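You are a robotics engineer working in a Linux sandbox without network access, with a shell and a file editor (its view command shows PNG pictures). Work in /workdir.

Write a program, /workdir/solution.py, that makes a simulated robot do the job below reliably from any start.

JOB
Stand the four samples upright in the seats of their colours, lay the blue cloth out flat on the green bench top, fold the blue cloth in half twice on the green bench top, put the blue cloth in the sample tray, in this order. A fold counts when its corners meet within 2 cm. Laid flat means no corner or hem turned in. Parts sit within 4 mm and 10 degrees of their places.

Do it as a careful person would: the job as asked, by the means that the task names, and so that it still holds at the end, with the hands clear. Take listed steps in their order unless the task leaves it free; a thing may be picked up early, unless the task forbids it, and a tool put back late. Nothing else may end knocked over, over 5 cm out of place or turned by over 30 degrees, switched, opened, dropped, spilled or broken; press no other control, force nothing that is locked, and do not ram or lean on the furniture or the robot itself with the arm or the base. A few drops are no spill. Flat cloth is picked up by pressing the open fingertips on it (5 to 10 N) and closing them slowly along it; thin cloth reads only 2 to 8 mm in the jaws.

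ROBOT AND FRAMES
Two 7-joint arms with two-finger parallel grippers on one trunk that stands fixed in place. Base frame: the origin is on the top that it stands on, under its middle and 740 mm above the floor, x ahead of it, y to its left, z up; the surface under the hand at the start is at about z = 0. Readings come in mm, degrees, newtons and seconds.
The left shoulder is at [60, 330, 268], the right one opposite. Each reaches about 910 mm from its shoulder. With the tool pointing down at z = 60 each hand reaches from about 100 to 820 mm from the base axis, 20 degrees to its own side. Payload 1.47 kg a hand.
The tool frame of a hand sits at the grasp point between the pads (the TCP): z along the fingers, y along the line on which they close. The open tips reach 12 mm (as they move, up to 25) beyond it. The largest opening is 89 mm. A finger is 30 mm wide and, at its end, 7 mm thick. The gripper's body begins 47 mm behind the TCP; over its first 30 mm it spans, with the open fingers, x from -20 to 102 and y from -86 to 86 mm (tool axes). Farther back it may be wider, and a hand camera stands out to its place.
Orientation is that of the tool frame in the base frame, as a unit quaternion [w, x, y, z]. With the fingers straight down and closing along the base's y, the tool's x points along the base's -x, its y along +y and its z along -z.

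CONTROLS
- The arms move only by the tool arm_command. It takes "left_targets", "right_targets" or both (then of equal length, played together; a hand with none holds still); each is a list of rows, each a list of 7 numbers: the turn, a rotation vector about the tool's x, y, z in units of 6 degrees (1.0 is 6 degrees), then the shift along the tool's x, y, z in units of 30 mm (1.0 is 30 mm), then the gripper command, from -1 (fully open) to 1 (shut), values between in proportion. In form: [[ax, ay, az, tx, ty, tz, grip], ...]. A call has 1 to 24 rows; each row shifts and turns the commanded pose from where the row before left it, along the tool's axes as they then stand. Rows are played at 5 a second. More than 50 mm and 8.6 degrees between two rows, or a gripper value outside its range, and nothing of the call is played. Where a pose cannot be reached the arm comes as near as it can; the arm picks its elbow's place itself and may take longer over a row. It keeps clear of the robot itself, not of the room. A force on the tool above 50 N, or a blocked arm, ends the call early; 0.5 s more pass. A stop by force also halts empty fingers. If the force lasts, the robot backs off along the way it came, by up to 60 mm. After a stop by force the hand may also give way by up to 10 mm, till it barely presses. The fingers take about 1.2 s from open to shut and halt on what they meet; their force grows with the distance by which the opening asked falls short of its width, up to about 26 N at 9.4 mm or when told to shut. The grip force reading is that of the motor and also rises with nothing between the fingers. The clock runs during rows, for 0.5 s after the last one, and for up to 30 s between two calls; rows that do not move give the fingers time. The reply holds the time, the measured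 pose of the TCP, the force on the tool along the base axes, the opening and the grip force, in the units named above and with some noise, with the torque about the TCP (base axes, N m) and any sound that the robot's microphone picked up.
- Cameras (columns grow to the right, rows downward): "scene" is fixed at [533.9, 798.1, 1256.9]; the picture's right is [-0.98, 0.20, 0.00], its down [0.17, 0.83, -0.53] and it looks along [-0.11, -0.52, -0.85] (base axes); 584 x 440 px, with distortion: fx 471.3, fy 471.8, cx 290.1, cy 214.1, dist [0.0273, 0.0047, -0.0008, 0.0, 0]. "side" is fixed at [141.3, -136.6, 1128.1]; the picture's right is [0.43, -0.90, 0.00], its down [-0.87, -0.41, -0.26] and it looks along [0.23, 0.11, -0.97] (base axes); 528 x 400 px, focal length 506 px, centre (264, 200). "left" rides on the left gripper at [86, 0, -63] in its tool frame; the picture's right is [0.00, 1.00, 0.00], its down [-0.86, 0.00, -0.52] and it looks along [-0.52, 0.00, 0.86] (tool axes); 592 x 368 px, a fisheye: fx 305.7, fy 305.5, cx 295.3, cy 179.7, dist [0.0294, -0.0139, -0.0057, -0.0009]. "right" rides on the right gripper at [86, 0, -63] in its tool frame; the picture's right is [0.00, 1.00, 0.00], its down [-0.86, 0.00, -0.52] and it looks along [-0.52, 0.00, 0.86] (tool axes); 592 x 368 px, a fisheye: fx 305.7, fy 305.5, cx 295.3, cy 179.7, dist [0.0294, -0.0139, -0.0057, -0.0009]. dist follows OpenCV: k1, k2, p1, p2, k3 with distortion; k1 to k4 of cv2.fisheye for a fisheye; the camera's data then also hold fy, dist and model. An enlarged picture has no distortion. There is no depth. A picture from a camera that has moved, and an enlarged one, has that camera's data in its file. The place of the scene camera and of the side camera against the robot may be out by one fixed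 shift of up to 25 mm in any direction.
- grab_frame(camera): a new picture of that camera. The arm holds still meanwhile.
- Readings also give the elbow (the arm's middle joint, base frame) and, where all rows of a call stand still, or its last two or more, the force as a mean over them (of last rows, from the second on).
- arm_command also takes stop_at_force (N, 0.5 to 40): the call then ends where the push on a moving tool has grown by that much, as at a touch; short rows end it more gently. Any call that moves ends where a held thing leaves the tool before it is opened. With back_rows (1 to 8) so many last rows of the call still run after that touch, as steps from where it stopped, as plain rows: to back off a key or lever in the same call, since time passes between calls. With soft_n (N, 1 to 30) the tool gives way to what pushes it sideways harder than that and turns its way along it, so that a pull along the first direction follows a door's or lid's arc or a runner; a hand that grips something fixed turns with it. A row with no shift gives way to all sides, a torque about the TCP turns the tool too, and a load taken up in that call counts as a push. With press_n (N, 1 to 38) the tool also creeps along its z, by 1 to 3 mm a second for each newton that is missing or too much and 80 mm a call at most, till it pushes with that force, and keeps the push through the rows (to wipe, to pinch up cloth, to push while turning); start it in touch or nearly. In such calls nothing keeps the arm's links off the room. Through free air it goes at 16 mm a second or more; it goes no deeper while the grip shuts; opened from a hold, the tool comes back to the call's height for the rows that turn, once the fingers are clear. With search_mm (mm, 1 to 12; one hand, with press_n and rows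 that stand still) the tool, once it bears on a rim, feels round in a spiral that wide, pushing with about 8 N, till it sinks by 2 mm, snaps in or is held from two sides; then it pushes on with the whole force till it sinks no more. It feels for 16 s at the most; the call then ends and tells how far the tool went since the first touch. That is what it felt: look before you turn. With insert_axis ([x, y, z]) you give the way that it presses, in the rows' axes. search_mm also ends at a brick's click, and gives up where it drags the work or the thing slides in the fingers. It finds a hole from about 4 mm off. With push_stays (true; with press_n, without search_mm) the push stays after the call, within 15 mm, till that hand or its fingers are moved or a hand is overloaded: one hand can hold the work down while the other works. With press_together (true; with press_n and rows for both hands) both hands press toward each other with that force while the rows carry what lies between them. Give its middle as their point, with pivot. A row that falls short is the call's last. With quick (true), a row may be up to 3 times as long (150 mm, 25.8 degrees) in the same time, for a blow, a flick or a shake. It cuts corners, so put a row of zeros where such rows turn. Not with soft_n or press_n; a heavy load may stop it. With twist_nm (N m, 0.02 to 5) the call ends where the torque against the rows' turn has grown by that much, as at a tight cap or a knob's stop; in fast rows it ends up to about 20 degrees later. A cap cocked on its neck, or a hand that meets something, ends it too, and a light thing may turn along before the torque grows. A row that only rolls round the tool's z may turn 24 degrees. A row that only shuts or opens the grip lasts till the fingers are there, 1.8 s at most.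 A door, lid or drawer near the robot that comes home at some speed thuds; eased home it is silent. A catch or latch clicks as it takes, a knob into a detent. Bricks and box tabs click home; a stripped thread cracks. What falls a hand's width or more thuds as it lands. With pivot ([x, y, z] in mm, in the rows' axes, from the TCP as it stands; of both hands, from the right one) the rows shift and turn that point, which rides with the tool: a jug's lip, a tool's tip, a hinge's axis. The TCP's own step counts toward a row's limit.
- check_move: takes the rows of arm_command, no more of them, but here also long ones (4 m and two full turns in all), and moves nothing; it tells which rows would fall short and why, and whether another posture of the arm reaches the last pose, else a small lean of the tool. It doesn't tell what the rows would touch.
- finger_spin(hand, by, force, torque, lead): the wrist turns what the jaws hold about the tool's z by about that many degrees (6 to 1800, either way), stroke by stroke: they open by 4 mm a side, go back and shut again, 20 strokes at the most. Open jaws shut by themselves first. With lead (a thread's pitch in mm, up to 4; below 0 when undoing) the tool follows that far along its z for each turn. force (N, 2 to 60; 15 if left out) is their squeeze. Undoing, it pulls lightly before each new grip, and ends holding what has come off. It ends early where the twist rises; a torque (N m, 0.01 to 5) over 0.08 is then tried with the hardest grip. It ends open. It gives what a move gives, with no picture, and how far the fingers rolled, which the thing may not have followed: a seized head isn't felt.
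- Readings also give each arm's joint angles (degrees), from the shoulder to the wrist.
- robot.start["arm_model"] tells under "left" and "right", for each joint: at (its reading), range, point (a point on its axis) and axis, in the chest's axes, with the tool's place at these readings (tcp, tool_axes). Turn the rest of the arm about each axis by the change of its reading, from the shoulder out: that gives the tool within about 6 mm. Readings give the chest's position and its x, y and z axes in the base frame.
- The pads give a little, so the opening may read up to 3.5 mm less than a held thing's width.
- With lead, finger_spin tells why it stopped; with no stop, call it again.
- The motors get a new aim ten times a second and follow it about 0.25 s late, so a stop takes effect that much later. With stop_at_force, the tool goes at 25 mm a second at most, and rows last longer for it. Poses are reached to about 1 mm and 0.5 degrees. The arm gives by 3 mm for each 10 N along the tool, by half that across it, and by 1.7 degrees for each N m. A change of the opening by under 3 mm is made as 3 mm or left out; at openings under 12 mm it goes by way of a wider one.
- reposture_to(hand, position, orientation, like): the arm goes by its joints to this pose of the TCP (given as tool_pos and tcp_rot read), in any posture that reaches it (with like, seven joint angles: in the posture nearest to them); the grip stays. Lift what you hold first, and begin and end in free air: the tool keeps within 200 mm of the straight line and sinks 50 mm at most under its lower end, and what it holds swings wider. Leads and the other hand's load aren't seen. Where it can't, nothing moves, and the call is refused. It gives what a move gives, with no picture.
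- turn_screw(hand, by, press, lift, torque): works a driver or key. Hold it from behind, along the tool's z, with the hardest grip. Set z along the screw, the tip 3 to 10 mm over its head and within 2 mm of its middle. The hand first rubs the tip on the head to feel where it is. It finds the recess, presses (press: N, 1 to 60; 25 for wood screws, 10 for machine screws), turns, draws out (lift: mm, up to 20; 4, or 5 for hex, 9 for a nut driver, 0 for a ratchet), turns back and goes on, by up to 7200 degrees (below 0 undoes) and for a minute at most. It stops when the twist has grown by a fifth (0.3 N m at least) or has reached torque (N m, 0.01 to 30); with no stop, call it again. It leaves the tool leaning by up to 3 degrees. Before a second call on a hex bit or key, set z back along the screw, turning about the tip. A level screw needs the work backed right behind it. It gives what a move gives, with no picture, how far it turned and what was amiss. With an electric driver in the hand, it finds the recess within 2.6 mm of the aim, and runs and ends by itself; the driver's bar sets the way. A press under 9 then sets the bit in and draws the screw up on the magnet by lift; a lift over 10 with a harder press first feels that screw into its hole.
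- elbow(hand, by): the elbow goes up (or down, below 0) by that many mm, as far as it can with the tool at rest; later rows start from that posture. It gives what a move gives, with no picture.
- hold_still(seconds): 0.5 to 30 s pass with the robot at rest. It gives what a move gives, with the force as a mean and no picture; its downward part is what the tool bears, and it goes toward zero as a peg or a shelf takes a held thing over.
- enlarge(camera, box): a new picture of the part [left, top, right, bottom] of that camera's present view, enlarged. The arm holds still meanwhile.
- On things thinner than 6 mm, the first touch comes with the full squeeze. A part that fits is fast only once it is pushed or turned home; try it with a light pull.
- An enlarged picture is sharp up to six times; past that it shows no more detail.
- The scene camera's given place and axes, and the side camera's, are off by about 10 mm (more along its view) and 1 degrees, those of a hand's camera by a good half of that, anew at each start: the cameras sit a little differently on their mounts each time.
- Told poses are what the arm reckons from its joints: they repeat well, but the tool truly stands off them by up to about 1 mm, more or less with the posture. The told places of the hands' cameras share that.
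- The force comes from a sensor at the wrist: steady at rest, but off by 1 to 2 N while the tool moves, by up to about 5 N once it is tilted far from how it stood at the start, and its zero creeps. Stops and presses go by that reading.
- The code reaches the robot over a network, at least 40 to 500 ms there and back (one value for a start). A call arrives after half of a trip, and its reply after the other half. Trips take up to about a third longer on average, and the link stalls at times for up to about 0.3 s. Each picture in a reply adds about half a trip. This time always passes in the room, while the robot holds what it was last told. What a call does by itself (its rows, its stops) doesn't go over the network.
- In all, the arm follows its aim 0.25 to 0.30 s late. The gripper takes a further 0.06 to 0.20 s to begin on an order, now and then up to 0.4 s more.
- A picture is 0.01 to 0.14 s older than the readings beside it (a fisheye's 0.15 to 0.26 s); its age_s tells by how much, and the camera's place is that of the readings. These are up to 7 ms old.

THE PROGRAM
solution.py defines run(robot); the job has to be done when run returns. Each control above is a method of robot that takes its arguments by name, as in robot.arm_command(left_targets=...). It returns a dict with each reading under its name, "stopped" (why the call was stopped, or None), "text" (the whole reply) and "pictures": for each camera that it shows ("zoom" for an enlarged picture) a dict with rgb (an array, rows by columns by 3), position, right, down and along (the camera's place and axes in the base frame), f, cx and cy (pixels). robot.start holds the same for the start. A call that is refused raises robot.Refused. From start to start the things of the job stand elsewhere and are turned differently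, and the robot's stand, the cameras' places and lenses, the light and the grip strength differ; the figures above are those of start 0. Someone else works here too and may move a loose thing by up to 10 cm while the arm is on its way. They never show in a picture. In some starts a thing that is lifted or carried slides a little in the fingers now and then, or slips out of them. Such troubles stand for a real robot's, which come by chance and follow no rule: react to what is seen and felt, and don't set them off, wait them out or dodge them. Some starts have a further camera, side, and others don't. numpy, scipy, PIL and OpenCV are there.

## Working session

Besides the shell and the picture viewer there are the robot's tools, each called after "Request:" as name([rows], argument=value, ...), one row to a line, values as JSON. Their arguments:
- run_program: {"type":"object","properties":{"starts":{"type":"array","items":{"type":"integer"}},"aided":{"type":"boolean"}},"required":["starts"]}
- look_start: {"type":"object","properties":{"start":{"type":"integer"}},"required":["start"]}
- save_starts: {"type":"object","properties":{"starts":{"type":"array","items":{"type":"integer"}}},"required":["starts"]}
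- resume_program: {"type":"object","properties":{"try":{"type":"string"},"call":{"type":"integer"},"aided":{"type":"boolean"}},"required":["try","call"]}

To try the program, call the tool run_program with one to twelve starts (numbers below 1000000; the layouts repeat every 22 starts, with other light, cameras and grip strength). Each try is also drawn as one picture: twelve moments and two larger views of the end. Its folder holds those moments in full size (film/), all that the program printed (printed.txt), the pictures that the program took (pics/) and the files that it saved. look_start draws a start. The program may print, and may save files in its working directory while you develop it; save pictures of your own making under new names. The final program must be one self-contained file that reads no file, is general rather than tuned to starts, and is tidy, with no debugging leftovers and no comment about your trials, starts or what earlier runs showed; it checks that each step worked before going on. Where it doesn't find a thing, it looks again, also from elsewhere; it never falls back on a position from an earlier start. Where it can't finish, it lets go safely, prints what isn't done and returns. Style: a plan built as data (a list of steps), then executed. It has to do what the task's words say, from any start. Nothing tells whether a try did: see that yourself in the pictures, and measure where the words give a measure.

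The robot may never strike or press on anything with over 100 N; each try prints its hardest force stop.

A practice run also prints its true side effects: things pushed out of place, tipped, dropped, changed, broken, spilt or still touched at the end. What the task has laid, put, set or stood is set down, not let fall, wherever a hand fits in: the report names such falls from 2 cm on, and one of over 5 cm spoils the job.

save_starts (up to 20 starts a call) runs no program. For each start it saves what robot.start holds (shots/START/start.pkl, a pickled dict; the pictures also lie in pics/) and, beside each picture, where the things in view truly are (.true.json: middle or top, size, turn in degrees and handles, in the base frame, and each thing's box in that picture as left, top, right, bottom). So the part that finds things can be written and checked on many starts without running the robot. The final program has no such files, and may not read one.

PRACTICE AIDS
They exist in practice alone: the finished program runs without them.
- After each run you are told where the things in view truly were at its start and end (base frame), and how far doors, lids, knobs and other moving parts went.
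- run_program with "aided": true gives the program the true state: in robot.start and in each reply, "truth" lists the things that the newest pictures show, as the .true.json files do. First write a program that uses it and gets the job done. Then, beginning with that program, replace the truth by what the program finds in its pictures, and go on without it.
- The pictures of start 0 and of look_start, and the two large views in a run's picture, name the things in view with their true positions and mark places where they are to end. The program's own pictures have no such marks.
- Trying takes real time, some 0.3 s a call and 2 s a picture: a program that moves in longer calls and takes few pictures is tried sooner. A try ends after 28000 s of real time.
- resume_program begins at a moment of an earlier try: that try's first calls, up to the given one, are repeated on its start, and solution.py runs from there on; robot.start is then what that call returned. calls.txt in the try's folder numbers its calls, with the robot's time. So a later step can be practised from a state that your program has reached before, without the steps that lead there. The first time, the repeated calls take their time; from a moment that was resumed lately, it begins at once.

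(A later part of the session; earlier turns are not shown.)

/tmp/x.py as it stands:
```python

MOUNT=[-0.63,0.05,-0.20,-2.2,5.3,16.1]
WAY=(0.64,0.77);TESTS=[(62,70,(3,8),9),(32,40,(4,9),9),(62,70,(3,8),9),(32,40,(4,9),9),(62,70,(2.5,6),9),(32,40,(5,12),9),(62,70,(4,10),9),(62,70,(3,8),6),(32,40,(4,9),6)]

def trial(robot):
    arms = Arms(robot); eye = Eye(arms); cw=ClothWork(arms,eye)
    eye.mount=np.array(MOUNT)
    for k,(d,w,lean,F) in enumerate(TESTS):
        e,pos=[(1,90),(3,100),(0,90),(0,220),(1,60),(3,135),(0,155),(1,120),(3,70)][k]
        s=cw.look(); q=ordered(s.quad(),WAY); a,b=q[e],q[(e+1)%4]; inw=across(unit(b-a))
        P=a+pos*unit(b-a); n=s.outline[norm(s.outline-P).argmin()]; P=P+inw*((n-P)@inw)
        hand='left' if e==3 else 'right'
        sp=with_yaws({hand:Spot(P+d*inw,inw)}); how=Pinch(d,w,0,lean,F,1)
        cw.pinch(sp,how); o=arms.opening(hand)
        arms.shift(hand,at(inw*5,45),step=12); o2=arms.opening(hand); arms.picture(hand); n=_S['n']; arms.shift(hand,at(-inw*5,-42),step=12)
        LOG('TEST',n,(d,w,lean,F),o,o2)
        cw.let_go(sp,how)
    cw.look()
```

View /workdir/v/m.png

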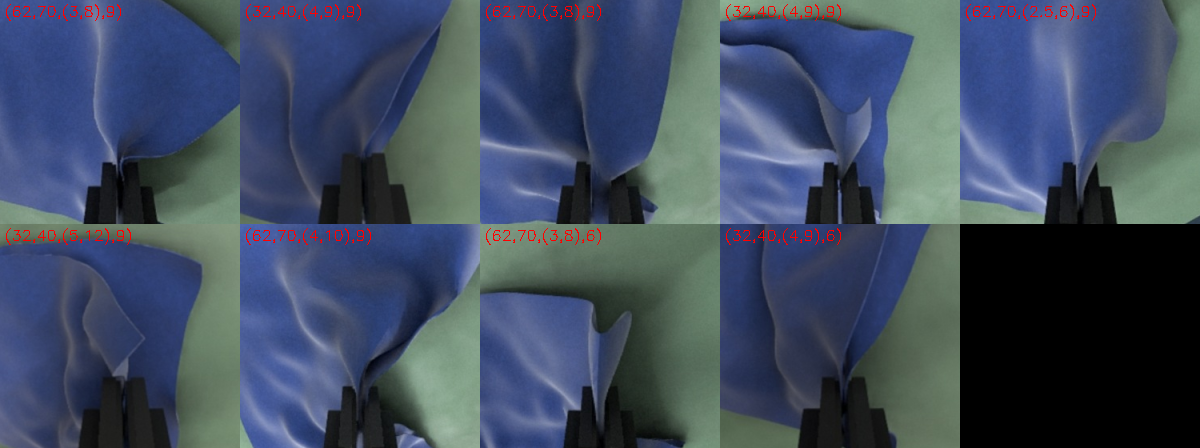

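```bash
cd /workdir && ls src dev | head -120 && wc -l src/*.py && cat build.sh && cat dev/x.sh
```

```text
dev:
c1.py
c2.py
cl.sh
cv.py
e1.py
e10.py
e11.py
e12.py
e13.py
e14.py
e15.py
e16.py
e17.py
e18.py
e19.py
e2.py
e20.py
e21.py
e22.py
e23.py
e24.py
e25.py
e26.py
e27.py
e28.py
e29.py
e3.py
e30.py
e31.py
e32.py
e33.py
e34.py
e35.py
e36.py
e4.py
e5.py
e6.py
e7.py
e8.py
e9.py
f_cloth_old.txt
fake.py
fv.sh
fz.py
geo.py
kin.py
lg.sh
lib0.py
lib1.py
lv.sh
lv2.sh
mont.py
ortho.py
r1.py
r2.py
sum.sh
t1.py
t2.py
t3.py
t4.py
t5.py
t6.py
t7.py
tip.py
tv.py
x.sh

src:
a_base.py
b_arms.py
c_tray.py
d_samples.py
e_shape.py
f_cloth.py
hook.py
  162 src/a_base.py
  145 src/b_arms.py
  132 src/c_tray.py
  250 src/d_samples.py
  108 src/e_shape.py
  359 src/f_cloth.py
   58 src/hook.py
 1214 total
# sh build.sh [trial.py]  -> development solution.py ; sh build.sh final -> tidy solution.py
cd /workdir
if [ "$1" = final ]; then cat src/[a-g]_*.py | grep -v '#dev$' > solution.py
else cat src/[a-g]_*.py $1 src/hook.py > solution.py; fi
python -c "compile(open('solution.py').read(),'s','exec')"
# sh dev/x.sh exp.py run "PARAMS"
cd /workdir; M=$(grep -h survey runs/$2/log.txt | head -1 | grep -oE '\[[^]]*\]' | head -1)
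(echo; echo "MOUNT=$M"; echo "$3"; cat dev/$1) > /tmp/x.py; sh build.sh /tmp/x.py
```

```bash
cd /workdir && cat src/a_base.py src/b_arms.py
```

```text
"""Seats four samples, lays a cloth flat, folds it twice and puts it in the sample tray.

Lengths are in mm, angles in degrees, places in the robot's base frame. Everything is
measured with the left hand's camera, whose mount is calibrated on the tray first.
"""
import re
from collections import namedtuple
from functools import cached_property
from itertools import combinations, product

import cv2
import numpy as np
from scipy.optimize import least_squares
from scipy.spatial.transform import Rotation


class Failure(Exception):
    """A step cannot be finished."""


# ---------------------------------------------------------------- geometry

DOWN = np.diag([-1.0, 1.0, -1.0])
UP = np.array([0.0, 0.0, 1.0])


def norm(v):
    return np.linalg.norm(v, axis=-1)


def unit(v):
    return np.asarray(v, float) / norm(v)


def wrap(angle, period=360):
    return (angle + period / 2) % period - period / 2


def heading(v):
    return np.degrees(np.arctan2(v[1], v[0]))


def toward(angle):
    return np.stack([np.cos(np.radians(angle)), np.sin(np.radians(angle))], -1)


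def across(v):
    return np.array([-v[1], v[0]])


def turned(points, angle):
    return np.asarray(points, float) @ toward(np.array([angle, angle + 90]))


def at(xy, z):
    xy = np.asarray(xy, float)[..., :2]
    return np.concatenate([xy, np.full(xy.shape[:-1] + (1,), float(z))], -1)


def spin(vector):
    return Rotation.from_rotvec(vector, degrees=True).as_matrix()


def ramp(value, low, high):
    return np.clip((value - low) / (high - low), 0, 1)


def pointing(yaw, pitch=0.0):
    """Fingers down, the camera's side facing yaw + 180 and raised by pitch."""
    return spin(yaw * UP) @ spin([0, pitch, 0]) @ DOWN


def leaning(yaw, side, lean):
    """Fingers down, the finger on the given side raised by lean."""
    return spin(lean * at(-across(side), 0)) @ pointing(yaw)


def yaw_and_lean(rotation):
    axis = np.cross(-UP, rotation[:, 2])
    lean = axis / (norm(axis) + 1e-12) * np.degrees(np.arctan2(norm(axis), -rotation[2, 2]))
    return heading((spin(-lean) @ rotation @ DOWN)[:, 0]), lean


# ---------------------------------------------------------------- pictures

class View:
    """A picture with its camera; mount (turn, shift in the camera's axes) corrects the told pose."""

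    def __init__(self, picture, mount=np.zeros(6)):
        self.picture = picture
        self.rgb = picture['rgb']
        told = np.array([picture['right'], picture['down'], picture['along']], float).T
        self.axes = told @ spin(mount[:3])
        self.eye = np.array(picture['position'], float) + told @ mount[3:]
        self.focal = np.array([picture['f'], picture.get('fy', picture['f'])])
        self.centre = np.array([picture['cx'], picture['cy']])
        self.fisheye = picture['dist'] if picture.get('model') == 'fisheye' else None

    def pixels(self, points):
        q = (np.asarray(points, float) - self.eye) @ self.axes
        if self.fisheye is None:
            return q[..., :2] / np.maximum(q[..., 2:], 1e-3) * self.focal + self.centre
        radius = norm(q[..., :2]) + 1e-9
        angle = np.arctan2(radius, q[..., 2])
        bent = angle * np.polyval([*self.fisheye[::-1], 1], angle ** 2)
        return q[..., :2] * (bent / radius)[..., None] * self.focal + self.centre

    def cast(self, points, z):
        """Where the lines of sight through the points meet the level z."""
        ray = np.asarray(points, float) - self.eye
        return self.eye[:2] + ray[..., :2] * (z - self.eye[2]) / ray[..., 2:]

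    def plan(self, grid, z, image=None):
        """The picture, or an image of its size, laid out on a grid at the level z."""
        uv = self.pixels(at(grid.points(), z)).astype(np.float32)
        return cv2.remap(self.rgb if image is None else image, uv[..., 0], uv[..., 1], cv2.INTER_LINEAR)


class Grid:
    """A square raster on the bench; columns run along x, rows along y."""

    def __init__(self, centre, half, step):
        self.step = step
        self.size = 2 * int(np.ceil(half / step)) + 1
        self.origin = np.asarray(centre, float)[:2] - self.size // 2 * step

    def points(self):
        return self.place(np.stack(np.meshgrid(*[np.arange(self.size)] * 2), -1))

    def place(self, cell):
        return self.origin + np.asarray(cell) * self.step

    def cell(self, xy):
        return (np.asarray(xy)[..., :2] - self.origin) / self.step

    def fill(self, *polygons):
        mask = np.zeros((self.size, self.size), np.uint8)
        for polygon in polygons:
            cv2.fillPoly(mask, [np.round(self.cell(polygon) * 16).astype(np.int32)], 1, shift=4)
        return mask

    def peak(self, score):
        """The place, finer than a cell, and the height of a score's maximum."""
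        inner = score[1:-1, 1:-1]
        row, column = np.add(np.unravel_index(inner.argmax(), inner.shape), 1)
        lines = score[row, column - 1:column + 2], score[row - 1:row + 2, column]
        fine = [np.clip((c - a) / (4 * b - 2 * a - 2 * c + 1e-9), -0.5, 0.5) for a, b, c in lines]
        return self.place(np.add([column, row], fine)), float(score[row, column])


def depth_inside(mask, step):
    """Signed distance to a mask's border, positive inside."""
    inside, outside = (cv2.distanceTransform(m, cv2.DIST_L2, 5) for m in (mask, 1 - mask))
    return np.where(mask > 0, inside - 0.5, 0.5 - outside) * step


def hull(points):
    return cv2.convexHull(np.asarray(points, np.float32))[:, 0].astype(float)


def correlate(image, template):
    return cv2.filter2D(image, -1, template.astype(np.float32), borderType=cv2.BORDER_CONSTANT)


# ---------------------------------------------------------------- the arms

HANDS = ('left', 'right')
SIDE = {'left': 1, 'right': -1}
SHOULDER = {'left': np.array([60.0, 330.0]), 'right': np.array([60.0, -330.0])}
CAMERA = np.array([86.0, 0.0, -63.0])
WIDE = 89

# A point on a hand's way; what is None stays as it is.
Way = namedtuple('Way', 'place rotation opening', defaults=(None, None, None))


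def tip_reach(opening):
    """How far the fingertips stand beyond the TCP."""
    return 12 + 13 * np.sqrt(max(0, 1 - (opening / WIDE) ** 2))


def wrist(hand, place, rotation):
    """The wrist's offset from the shoulder, seen from above."""
    return (place - 247 * rotation[:, 2])[:2] - SHOULDER[hand]


def twist(hand, place, rotation):
    """How far the wrist is turned from the middle of its range, where the camera faces outward."""
    return wrap(yaw_and_lean(rotation)[0] - heading(wrist(hand, place, rotation)) - 180)


def posed(state):
    return spin(state[4:7]) @ pointing(state[3])


def row(start, end):
    """The robot's row that leads from one state (place, yaw, lean, opening) to the next."""
    rotation = posed(start)
    turn = Rotation.from_matrix(rotation.T @ posed(end)).as_rotvec(degrees=True)
    return np.r_[turn / 6, (end - start)[:3] @ rotation / 30, np.clip(1 - 2 * end[7] / WIDE, -1, 1)].tolist()


class Arms:
    """Turns ways through the base frame into the robot's rows and keeps its latest readings."""

    def __init__(self, robot):
        self.robot = robot
        self.readings = robot.start
        self.asked = {hand: self.opening(hand) for hand in HANDS}
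        self.ahead = {}

    def place(self, hand):
        return np.array(self.readings[hand + '_tool_pos'], float)

    def rotation(self, hand):
        return Rotation.from_quat(np.roll(self.readings[hand + '_tcp_rot'], -1)).as_matrix()

    def opening(self, hand):
        return self.readings[hand + '_opening']

    def states(self, hand, ways):
        """Place, yaw, lean and opening along the ways, the yaw kept clear of the wrist's stop."""
        place, rotation = self.place(hand), self.rotation(hand)
        yaw, lean = yaw_and_lean(rotation)
        bearing = heading(wrist(hand, place, rotation))
        rough = bearing + 180 + SIDE[hand] * self.readings[hand + '_joint angles'][6]
        states = [np.r_[place, rough + wrap(yaw - rough), lean, self.asked[hand]]]
        for way in ways:
            state = states[-1].copy()
            if way.place is not None:
                state[:3] = way.place
            if way.rotation is not None:
                state[4:7] = yaw_and_lean(way.rotation)[1]
                state[3] = (heading(wrist(hand, state[:3], way.rotation)) + 180
                            + twist(hand, state[:3], way.rotation))
            if way.opening is not None:
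                state[7] = way.opening
            states.append(state)
        return np.array(states)

    def move(self, ways, step=45, rows=1, **options):
        """Plays equally many ways for each hand named, and returns why it stopped early, or None.

        Each call starts from the measured poses; the ways that were not played are left in self.ahead.
        """
        self.ahead = {hand: [Way(s[:3], posed(s), s[7]) for s in self.states(hand, some)[1:]]
                      for hand, some in ways.items()}
        while any(self.ahead.values()):
            paths = {hand: self.states(hand, some) for hand, some in self.ahead.items()}
            legs = np.diff(list(paths.values()), axis=1)
            needed = np.maximum(norm(legs[..., :3]) / step, (abs(legs[..., 3]) + norm(legs[..., 4:7])) / 8.4)
            counts = np.maximum(np.ceil(needed.max(0) - 0.01), rows).astype(int)
            targets = {}
            for hand, path in paths.items():
                fine = [path[0]] + [s for a, b, n in zip(path, path[1:], counts) for s in np.linspace(a, b, n + 1)[1:]]
                targets[hand + '_targets'] = [row(a, b) for a, b in zip(fine, fine[1:25])]
                self.asked[hand] = fine[:25][-1][7]
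            self.readings = self.robot.arm_command(**targets, **options)
            stop = re.search(r'row (\d+)', self.readings['stopped'] or '')
            played = np.sum(np.cumsum(counts) <= (int(stop[1]) - 1 if stop else 24))
            self.ahead = {hand: some[played:] for hand, some in self.ahead.items()}
            CHECK(self, paths, options)  #dev
            if self.readings['stopped']:
                return self.readings['stopped']
        return None

    def arrives(self, ways, step=45, within=6):
        """Plays ways, and tells whether the hands came to their ends."""
        return not self.move(ways, step) and all(norm(self.place(hand) - some[-1].place) < within
                                                 for hand, some in ways.items())

    def go(self, hand, *ways, **options):
        return self.move({hand: ways}, **options)

    def shift(self, hand, by, opening=None, **options):
        return self.go(hand, Way(self.place(hand) + by, opening=opening), **options)

    def settle(self, goals, within):
        """Corrects what the hands lack of their goals, and returns how far off they stay."""
        for tries_left in (3, 2, 1, 0):
            error = max(norm((self.place(hand) - goal.place) * [1, 1, 0.5]) for hand, goal in goals.items())
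            if error <= within or not tries_left:
                return error
            self.move({hand: [goal, Way()] for hand, goal in goals.items()}, step=25)

    def arc(self, hand, goal, height, legs=6):
        """Ways up to a safe height, round the shoulder and down to the goal."""
        start = self.place(hand)
        ends = np.array([[norm(p[:2] - SHOULDER[hand]), heading(p[:2] - SHOULDER[hand]), max(p[2], height)]
                         for p in (start, goal.place)])
        states = self.states(hand, [goal])
        ways = [Way(at(start, ends[0, 2]))]
        for part in np.linspace(0, 1, legs + 1)[1:]:
            radius, bearing, z = ends[0] + part * (ends[1] - ends[0])
            state = states[0] + part * (states[1] - states[0])
            ways.append(Way(at(SHOULDER[hand] + radius * toward(bearing), z), posed(state)))
        return ways + [goal]

    def travel(self, goals, height, within=4):
        self.move({hand: self.arc(hand, goal, height) for hand, goal in goals.items()})
        return self.settle(goals, within)

    def picture(self, camera, box=None):
        self.readings = self.robot.hold_still(seconds=0.5)
        if box is None:
            return self.robot.grab_frame(camera=camera)['pictures'][camera]
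        return self.robot.enlarge(camera=camera, box=box)['pictures']['zoom']
```

```bash
cd /workdir && cat src/f_cloth.py
```

```text
# ---------------------------------------------------------------- handling the cloth

PARK = {hand: Way(np.array([300, 480 * side, 330]), pointing(180 + 30 * side), WIDE) for hand, side in SIDE.items()}
LANE = 120
INSET = 50
FARTHEST = 625
MOVES = 12

# The fingers close at a spot; inward is the side on which the cloth is to trail.
Spot = namedtuple('Spot', 'place inward yaw', defaults=(None,))
# how far inside the edge; the opening at first and the inner pad's share of it; lean; press; least thickness
Pinch = namedtuple('Pinch', 'depth width share lean force least tilt', defaults=(0,))
TIP = Pinch(48, 42, 0, (0, 0), 7, 1.2)
MIDDLE = Pinch(0, 42, 0.5, (0, 0), 7, 1.2)
ONE_HEM = Pinch(33, 37, 0, (0, 0), 6, 1.2)
TWO_HEMS = Pinch(48, 56, 0, (3, 6), 8, 2.7)
FOUR_HEMS = Pinch(58, 66, 0, (5, 8), 9, 4.9)
BOTH_LAYERS = Pinch(0, 66, 0.5, (0, 0), 11, 2.2, 2)


def pad_way(spot, opening, z, lean=0, share=0, tilt=0):
    """The hand at a spot with its fingertips at the level z; share is the inner pad's part of the opening."""
    rotation = leaning(spot.yaw, spot.inward, lean) @ spin([0, -tilt, 0])
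    middle = at(spot.place + spot.inward * opening * (share - 0.5), z)
    return Way(middle - rotation[:, 2] * tip_reach(opening), rotation, opening)


def middle_of(spots):
    return np.mean([spot.place for spot in spots.values()], 0)


def moved(spots, place, turn):
    """The spots, turned about their middle and with that at a place."""
    return {hand: Spot(place[:2] + turned(spot.place - middle_of(spots), turn), turned(spot.inward, turn), spot.yaw + turn)
            for hand, spot in spots.items()}


def ways_along(spots, path):
    """The hands' ways that take the spots along a path of places and turns."""
    steps = [(moved(spots, place, turn), place[2]) for place, turn in path]
    return {hand: [Way(at(some[hand].place, z), pointing(some[hand].yaw)) for some, z in steps] for hand in spots}


def lifting(spots, place, turn):
    """The path on which the cloth is lifted, turned and brought to a place."""
    start = middle_of(spots)
    return [(at(start + part * (place[:2] - start), rise * place[2]), part * turn)
            for part, rise in ((0, 0.3), (0.25, 0.6), (0.5, 0.82), (0.75, 0.96), (1, 1))]


def laying(start, end, top, turn, low=30):
    """The path that lays a hanging cloth down: gentle enough for its lower edge to trail and not tuck under."""
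    return [(at(np.add(start, part * np.subtract(end, start)), low + rise * (top - low)), turn)
            for part, rise in ((0, 1.07), (0, 1), (0.2, 0.88), (0.88, 0.09), (1, 0))]


def with_yaws(spots, path=()):
    """Turns each hand the one of its two ways round that spares the wrists and keeps the cameras clear."""
    def strain(choice):
        ways = ways_along(choice, [(at(middle_of(spots), 0), 0), *path])
        twists = [np.abs(np.unwrap([twist(hand, *way[:2]) for way in ways[hand]], period=360)).max() for hand in spots]
        farthest = max((way.place + way.rotation @ CAMERA)[0] for hand in spots for way in ways[hand])
        total = sum(most + 5 * max(0, most - 160) for most in twists) + 20 * max(0, farthest - FARTHEST)
        if len(spots) == 2:
            line = spots['left'].place - spots['right'].place
            facing = sum(max(0, SIDE[hand] * toward(spot.yaw) @ unit(line)) for hand, spot in choice.items())
            total += 20 * max(0, 150 + 45 * facing + 20 * (facing > 1.2) - norm(line))
        return total

    options = ([spot._replace(yaw=heading(spot.inward) + side) for side in (90, -90)] for spot in spots.values())
    return min((dict(zip(spots, choice)) for choice in product(*options)), key=strain)


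def reach_lack(hand, place):
    """How far a place on the bench lies outside the ring that a hand reaches."""
    radius = norm(place[..., :2] - SHOULDER[hand])
    return np.maximum(0, np.maximum(215 - radius, radius - 685))


def hardship(pair):
    """How badly two spots lie for the hands: out of their reach, or with the arms close together."""
    left, right = (np.linspace(SHOULDER[hand], spot.place, 20) for hand, spot in pair.items())
    cramped = max(0, 200 - norm(left[:, None] - right).min())
    return 3 * sum(reach_lack(hand, spot.place) for hand, spot in pair.items()) + cramped


def share_out(*spots):
    return min((dict(zip(HANDS, pair)) for pair in (spots, spots[::-1])), key=hardship)


def tip_spot(corner):
    return Spot(corner.place + TIP.depth * corner.inward, corner.inward)


def hem_spots(hem):
    along = unit(hem.ends[1] - hem.ends[0])
    spots = []
    for end, cornered, sense in zip(hem.ends, hem.cornered, (1, -1)):
        place = end + sense * along * (INSET if cornered else 20)
        bow = (hem.points[norm(hem.points - place).argmin()] - place) @ across(along) * (not cornered)
        spots.append(Spot(place + (ONE_HEM.depth + bow) * across(along), across(along)))
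    return share_out(*spots)


def ordered(quad, way):
    """A quad's corners, anticlockwise, from the edge that lies farthest back along a way."""
    return np.roll(quad, -np.argmin((quad + np.roll(quad, -1, 0)) @ way), 0)


class ClothWork:
    """Spreads the cloth, folds it and carries it."""

    def __init__(self, arms, eye):
        self.arms, self.eye = arms, eye
        self.shape = None
        self.tail = None

    def look(self, level=2):
        """Takes the hands off and looks at the cloth from above."""
        right = self.arms.place('right')
        if right[1] > -150:
            self.arms.go('right', Way(at(right, max(right[2], 120))), Way(np.array([max(right[0], 330), -220, 200])))
        for spot in ([330, -40], [250, -60], [400, 60]):
            self.eye.hover(np.array(spot), 690, pitch=28, other=PARK['right'])
            shape = Shape(self.eye.look(), level)
            if shape.spread:
                middle, radius = cv2.minEnclosingCircle(shape.outline.astype(np.float32))
                self.shape = Shape(self.eye.zoom(at(middle, level), radius + 25), level)
                LOG('look', self.shape.spread, CLOTH())  #dev
                return self.shape
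        raise Failure('the cloth was not found')

    def holding(self, hand):
        return TIP.least <= self.arms.opening(hand) < 14

    def touch(self, pose, force):
        """Sets the fingertips on the cloth, with an idle hand out of the way: whether that went as planned.

        pose gives the hands' ways for a level of the fingertips.
        """
        arms, goals = self.arms, pose(70)
        idle = {hand: PARK[hand] for hand in HANDS if hand not in goals and not self.holding(hand)}
        apart = all(norm(a.place - b.place) > 155 for a, b in combinations(goals.values(), 2))
        return (apart and arms.travel(goals | idle, 95) < 6
                and arms.arrives({hand: [way] for hand, way in pose(8).items()})
                and not arms.move({hand: [Way()] for hand in goals}, rows=4, press_n=force))

    def pinch(self, spots, how):
        """Presses the fingertips on the cloth and closes them."""
        def pose(z, part=0):
            lean = np.interp(part ** 2, (0, 1), how.lean)
            return {hand: pad_way(spot, how.width * (1 - part), z, lean, how.share, how.tilt) for hand, spot in spots.items()}

        arms = self.arms
        if self.touch(pose, how.force):
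            steps = [pose(0, part) for part in np.linspace(0, 1, 7)[1:]]
            arms.move({hand: [step[hand]._replace(place=at(step[hand].place, arms.place(hand)[2])) for step in steps]
                       for hand in spots}, press_n=how.force)
            arms.move({hand: [Way()] for hand in spots})
            ST(arms, 'pinched', *spots)  #dev
            return True
        return False

    def take(self, spots, how):
        """Pinches the cloth at the spots, more widely where that fails at first; lets go if it still does."""
        missing = spots
        for wider in (0, 6, 12):
            deeper = wider * (how.share == 0)
            trial = {hand: spot._replace(place=spot.place + deeper * spot.inward) for hand, spot in missing.items()}
            if not self.pinch(trial, how._replace(width=how.width + wider)):
                break
            missing = {hand: spots[hand] for hand in missing if not how.least <= self.arms.opening(hand) < 14}
            if not missing:
                return True
            self.let_go(missing, how)
        self.let_go(spots, how)
        return False

    def let_go(self, spots, how):
        """Opens the fingers the way they closed, and lifts the hands."""
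        arms, width = self.arms, how.width + 4
        places = {hand: arms.place(hand) + at(spot.inward * width * (how.share - 0.5), 0) for hand, spot in spots.items()}
        arms.move({hand: [Way(place, opening=width)] for hand, place in places.items()}, rows=5)
        arms.move({hand: [Way(at(place, max(place[2], 100)))] for hand, place in places.items()})

    def stroke(self, spots, length, rise=2.5, force=6):
        """Pins the cloth at the spots with one finger, and strokes outward with the other, just above it."""
        def pose(z, gap=14):
            return {hand: pad_way(spot, gap, z, -np.degrees(rise / (gap + 7))) for hand, spot in spots.items()}

        arms = self.arms
        if self.touch(pose, force):
            CS('pinned')  #dev
            levels = {hand: arms.place(hand)[2] - way.place[2] for hand, way in pose(0).items()}
            arms.move({hand: [pose(level, gap)[hand] for gap in np.linspace(14, length, 13)[1:]]
                       for hand, level in levels.items()}, press_n=force)
            CS('stroked')  #dev
        arms.move({hand: [Way(at(arms.place(hand), 100))] for hand in spots})

    def follow(self, spots, path, step):
        """Takes the held spots along a path, to its end even if the cloth slips out: where they then are."""
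        ways = ways_along(spots, path)
        for _ in range(3):
            if not self.arms.move(ways, step):
                break
            ways = self.arms.ahead
        return moved(spots, *path[-1])

    def drag(self, spot):
        """Hangs the cloth from one spot and draws it out along the bench."""
        start, end = np.array([175, 95]), np.array([570, -280])
        turn = wrap(heading(start - end) - heading(spot.inward), 180)
        path = [(at(spot.place, 150), 0), (at((spot.place + start) / 2 + [40, 0], 380), turn / 2),
                *laying(start, end, 465, turn)]
        spots = with_yaws({'right': spot}, path)
        if self.take(spots, TIP):
            self.let_go(self.follow(spots, path, 40), TIP)
            self.tail = unit(start - end)

    def stretch(self, spots):
        """Draws the hands apart until the cloth between them is taut: where the spots then are."""
        arms, y = self.arms, middle_of(spots)[1]
        if all(map(self.holding, HANDS)):
            arms.move({hand: [Way(arms.place(hand) * [1, 0, 1] + [0, y + SIDE[hand] * 230, 0])] for hand in HANDS},
                      step=5, stop_at_force=3)
            ST(arms, 'stretched', *HANDS)  #dev
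        return {hand: spot._replace(place=arms.place(hand)[:2] - [0, SIDE[hand] * 3]) for hand, spot in spots.items()}

    def lay(self, spots, how):
        """Hangs the cloth from two spots, stretched unless they lie on one hem, and lays it along the lane."""
        line = spots['left'].place - spots['right'].place
        turn, span = wrap(90 - heading(line)), norm(line)
        depth, width = np.ptp(turned(self.shape.outline, turn), axis=0)
        forward = how is TIP or turned(spots['left'].inward, turn)[0] < 0
        path = lifting(spots, at([370, LANE - max(span, 380 * (how is TIP)) / 2], 410), turn)
        spots = with_yaws(spots, path + laying((150, LANE - span / 2), (570, LANE - span / 2), 0, turn))
        if not self.take(spots, how):
            return
        spots = self.follow(spots, path, 40)
        if how is TIP:
            spots = self.stretch(spots)
            span = norm(spots['left'].place - spots['right'].place)
            top = np.interp(span, (300, 345, 400), (385, 315, 290))
        else:
            top = np.interp(span, (230, 350), (340, 315)) if width > depth else 385
        near = 80 + np.sqrt(max(120 ** 2, 212 ** 2 - (LANE - span - SHOULDER['right'][1]) ** 2))
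        start, end = ((x, LANE - span / 2) for x in ((150, 570) if forward else (605, near)))
        LOG('  lay', forward, span, top)  #dev
        self.let_go(self.follow(spots, laying(start, end, top, 0), 33), how)
        self.tail = unit(np.subtract(start, end))

    def heap_spot(self):
        """A spot well inside the heap that is easy to reach."""
        shape = self.shape
        depth = shape.sample(depth_inside(shape.mask, shape.grid.step), shape.body)
        awkward = reach_lack('right', shape.body) + np.maximum(0, 150 - norm(shape.body))
        place = shape.body[np.argmax(np.minimum(depth, 35) + 0.3 * shape.body[:, 0] - 2 * awkward)]
        inward = across(unit(place - SHOULDER['right']))
        return Spot(place + TIP.width / 2 * inward, inward)

    def open_further(self, stuck):
        """One move that opens the cloth: by a hem if one shows, else by two far tips, else by one."""
        shape, tail = self.shape, self.tail
        if tail is None or not shape.corners:
            return self.drag(self.heap_spot())

        def merit(hem):
            whole = all(hem.cornered) and min(abs(hem.length - np.array([BREADTH, LENGTH]))) < 22
            size = 500 - 60 * (hem.length > 345) if whole else min(hem.length, BREADTH)
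            return size + sum(hem.ends) @ tail / 20 - whole * max(shape.bluntness(hem.ends)) - hardship(hem_spots(hem))

        hems = [hem for hem in shape.hems() if 228 < hem.length < LENGTH + 20]
        tip = max(shape.corners, key=lambda corner: corner.place @ tail - 0.3 * corner.angle)
        others = [corner for corner in shape.corners if norm(tip_spot(corner).place - tip_spot(tip).place) > 200]
        if hems and not stuck:
            hem = max(hems, key=merit)
            LOG('HEM', hem.length, hem.cornered, near_truth(hem.ends[0]), near_truth(hem.ends[1]))  #dev
            self.lay(hem_spots(hem), ONE_HEM)
        elif others and not stuck:
            other = max(others, key=lambda corner: min(norm(corner.place - tip.place), 400) - corner.angle)
            LOG('ENDS', norm(other.place - tip.place), near_truth(tip.place), near_truth(other.place))  #dev
            self.lay(share_out(tip_spot(tip), tip_spot(other)), TIP)
        else:
            LOG('DRAG', near_truth(tip.place))  #dev
            self.drag(tip_spot(tip))

    def smooth_corner(self, quad, index):
        inward = unit(unit(quad[index - 1] - quad[index]) + unit(quad[index - 3] - quad[index]))
        hand = 'left' if quad[index][1] > quad[:, 1].mean() else 'right'
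        self.stroke(with_yaws({hand: Spot(quad[index] + 62 * inward, inward)}), 78)

    def spread(self):
        """Works on the cloth until it lies flat along the lane, with all its corners out."""
        best, idle, rounds = 0, 0, 0
        for _ in range(MOVES):
            shape = self.look()
            if shape.spread > 0.9:
                quad = ordered(shape.quad(), (1, 0))
                lack, blunt = shape.shortfall(quad), shape.bluntness(quad)
                bow = shape.shortfall(np.linspace(quad, np.roll(quad, -1, 0), 12)[1:-1].reshape(-1, 2)).max()
                LOG('quad', sides(quad), lack, blunt, bow, [near_truth(q) for q in quad], heading(quad[1] - quad[0]))  #dev
                square = max(abs(sides(quad) - [BREADTH, LENGTH] * 2)) < 10 and bow < 14 and max(lack) < 35
                if square and abs(heading(quad[0] - quad[1]) - 90) < 15:
                    rounds += 1
                    if not blunt.any() or rounds > 3 and max(lack[blunt > 0]) < 16:
                        return
                    if rounds % 2:
                        for index in np.flatnonzero(blunt):
                            self.smooth_corner(quad, index)
                        continue
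            best, idle = (shape.spread, 0) if shape.spread > min(best + 0.03, 0.9) or idle == 3 else (best, idle + 1)
            self.open_further(stuck=idle == 3)
        raise Failure('the cloth does not lie flat')

    def square_up(self, quad):
        """Presses on the cloth at both ends of its shorter diagonal, and draws that out."""
        diagonals = quad[:2] - quad[2:]
        short = np.argmin(norm(diagonals))
        way, lack = unit(diagonals[short]), np.ptp(norm(diagonals))
        spots = with_yaws(share_out(Spot(quad[short] - 60 * way, across(way)), Spot(quad[short + 2] + 60 * way, -across(way))))
        arms = self.arms
        if self.touch(lambda z: {hand: pad_way(spot, 30, z, share=0.5) for hand, spot in spots.items()}, 6):
            arms.move({hand: [Way(arms.place(hand) - at(across(spot.inward), 0) * min(3 + lack / 3, 14))]
                       for hand, spot in spots.items()}, step=1.5, press_n=6)
        arms.move({hand: [Way(at(arms.place(hand), 100))] for hand in HANDS})

    def fold(self, pinch, ends, start, end):
        """Lifts the cloth by the ends of its middle line, so that the halves hang together, and lays it down."""
        line, way = unit(ends[0] - ends[1]), np.subtract(end, start)
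        turn = wrap(heading(way) - heading(across(line)), 180)
        trailing = -unit(turned(way, -turn))
        spots = share_out(Spot(ends[0] - 14 * line, trailing), Spot(ends[1] + 14 * line, trailing))
        top = np.ptp(self.shape.outline @ trailing) / 2 - pinch.width / 2 + 34
        middle = middle_of(spots)
        path = [(at(middle, 0.6 * top), 0), (at(middle, 1.04 * top), 0), *laying(start, end, top, turn, 32)]
        spots = with_yaws(spots, path)
        LOG('fold', spots, turn, top, [[round(twist(h, *w[:2])) for w in ways_along(spots, path)[h][1::2]] for h in HANDS])  #dev
        if self.take(spots, pinch):
            CS('taken')  #dev
            spots = self.follow(spots, path, 20)
            ST(self.arms, 'laid', *HANDS); CS('laid')  #dev
            self.let_go(spots, pinch._replace(width=32, share=0))
        self.tail = -unit(way)

    def fold_first(self):
        """Folds across the length; the hem that was held last comes on top, where it lies out best."""
        quad = ordered(self.shape.quad(), (1, 0))
        ends = (quad[0] + quad[3]) / 2, (quad[1] + quad[2]) / 2
        self.fold(MIDDLE, ends, *(((320, -225), (473, -43)) if self.tail[0] > 0 else ((480, -25), (327, -207))))

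    def fold_second(self):
        """Folds square to the open edge, half way between its corners."""
        quad = ordered(self.shape.quad(), -self.tail)
        first, second = self.shape.tips(quad)[:2]
        inward, middle = across(unit(second - first)), (first + second) / 2
        depths = (np.array([quad[0] + quad[1], quad[2] + quad[3]]) / 2 - middle) @ inward
        self.fold(BOTH_LAYERS, middle + np.outer(depths, inward), (330, -20), (520, -20))
```

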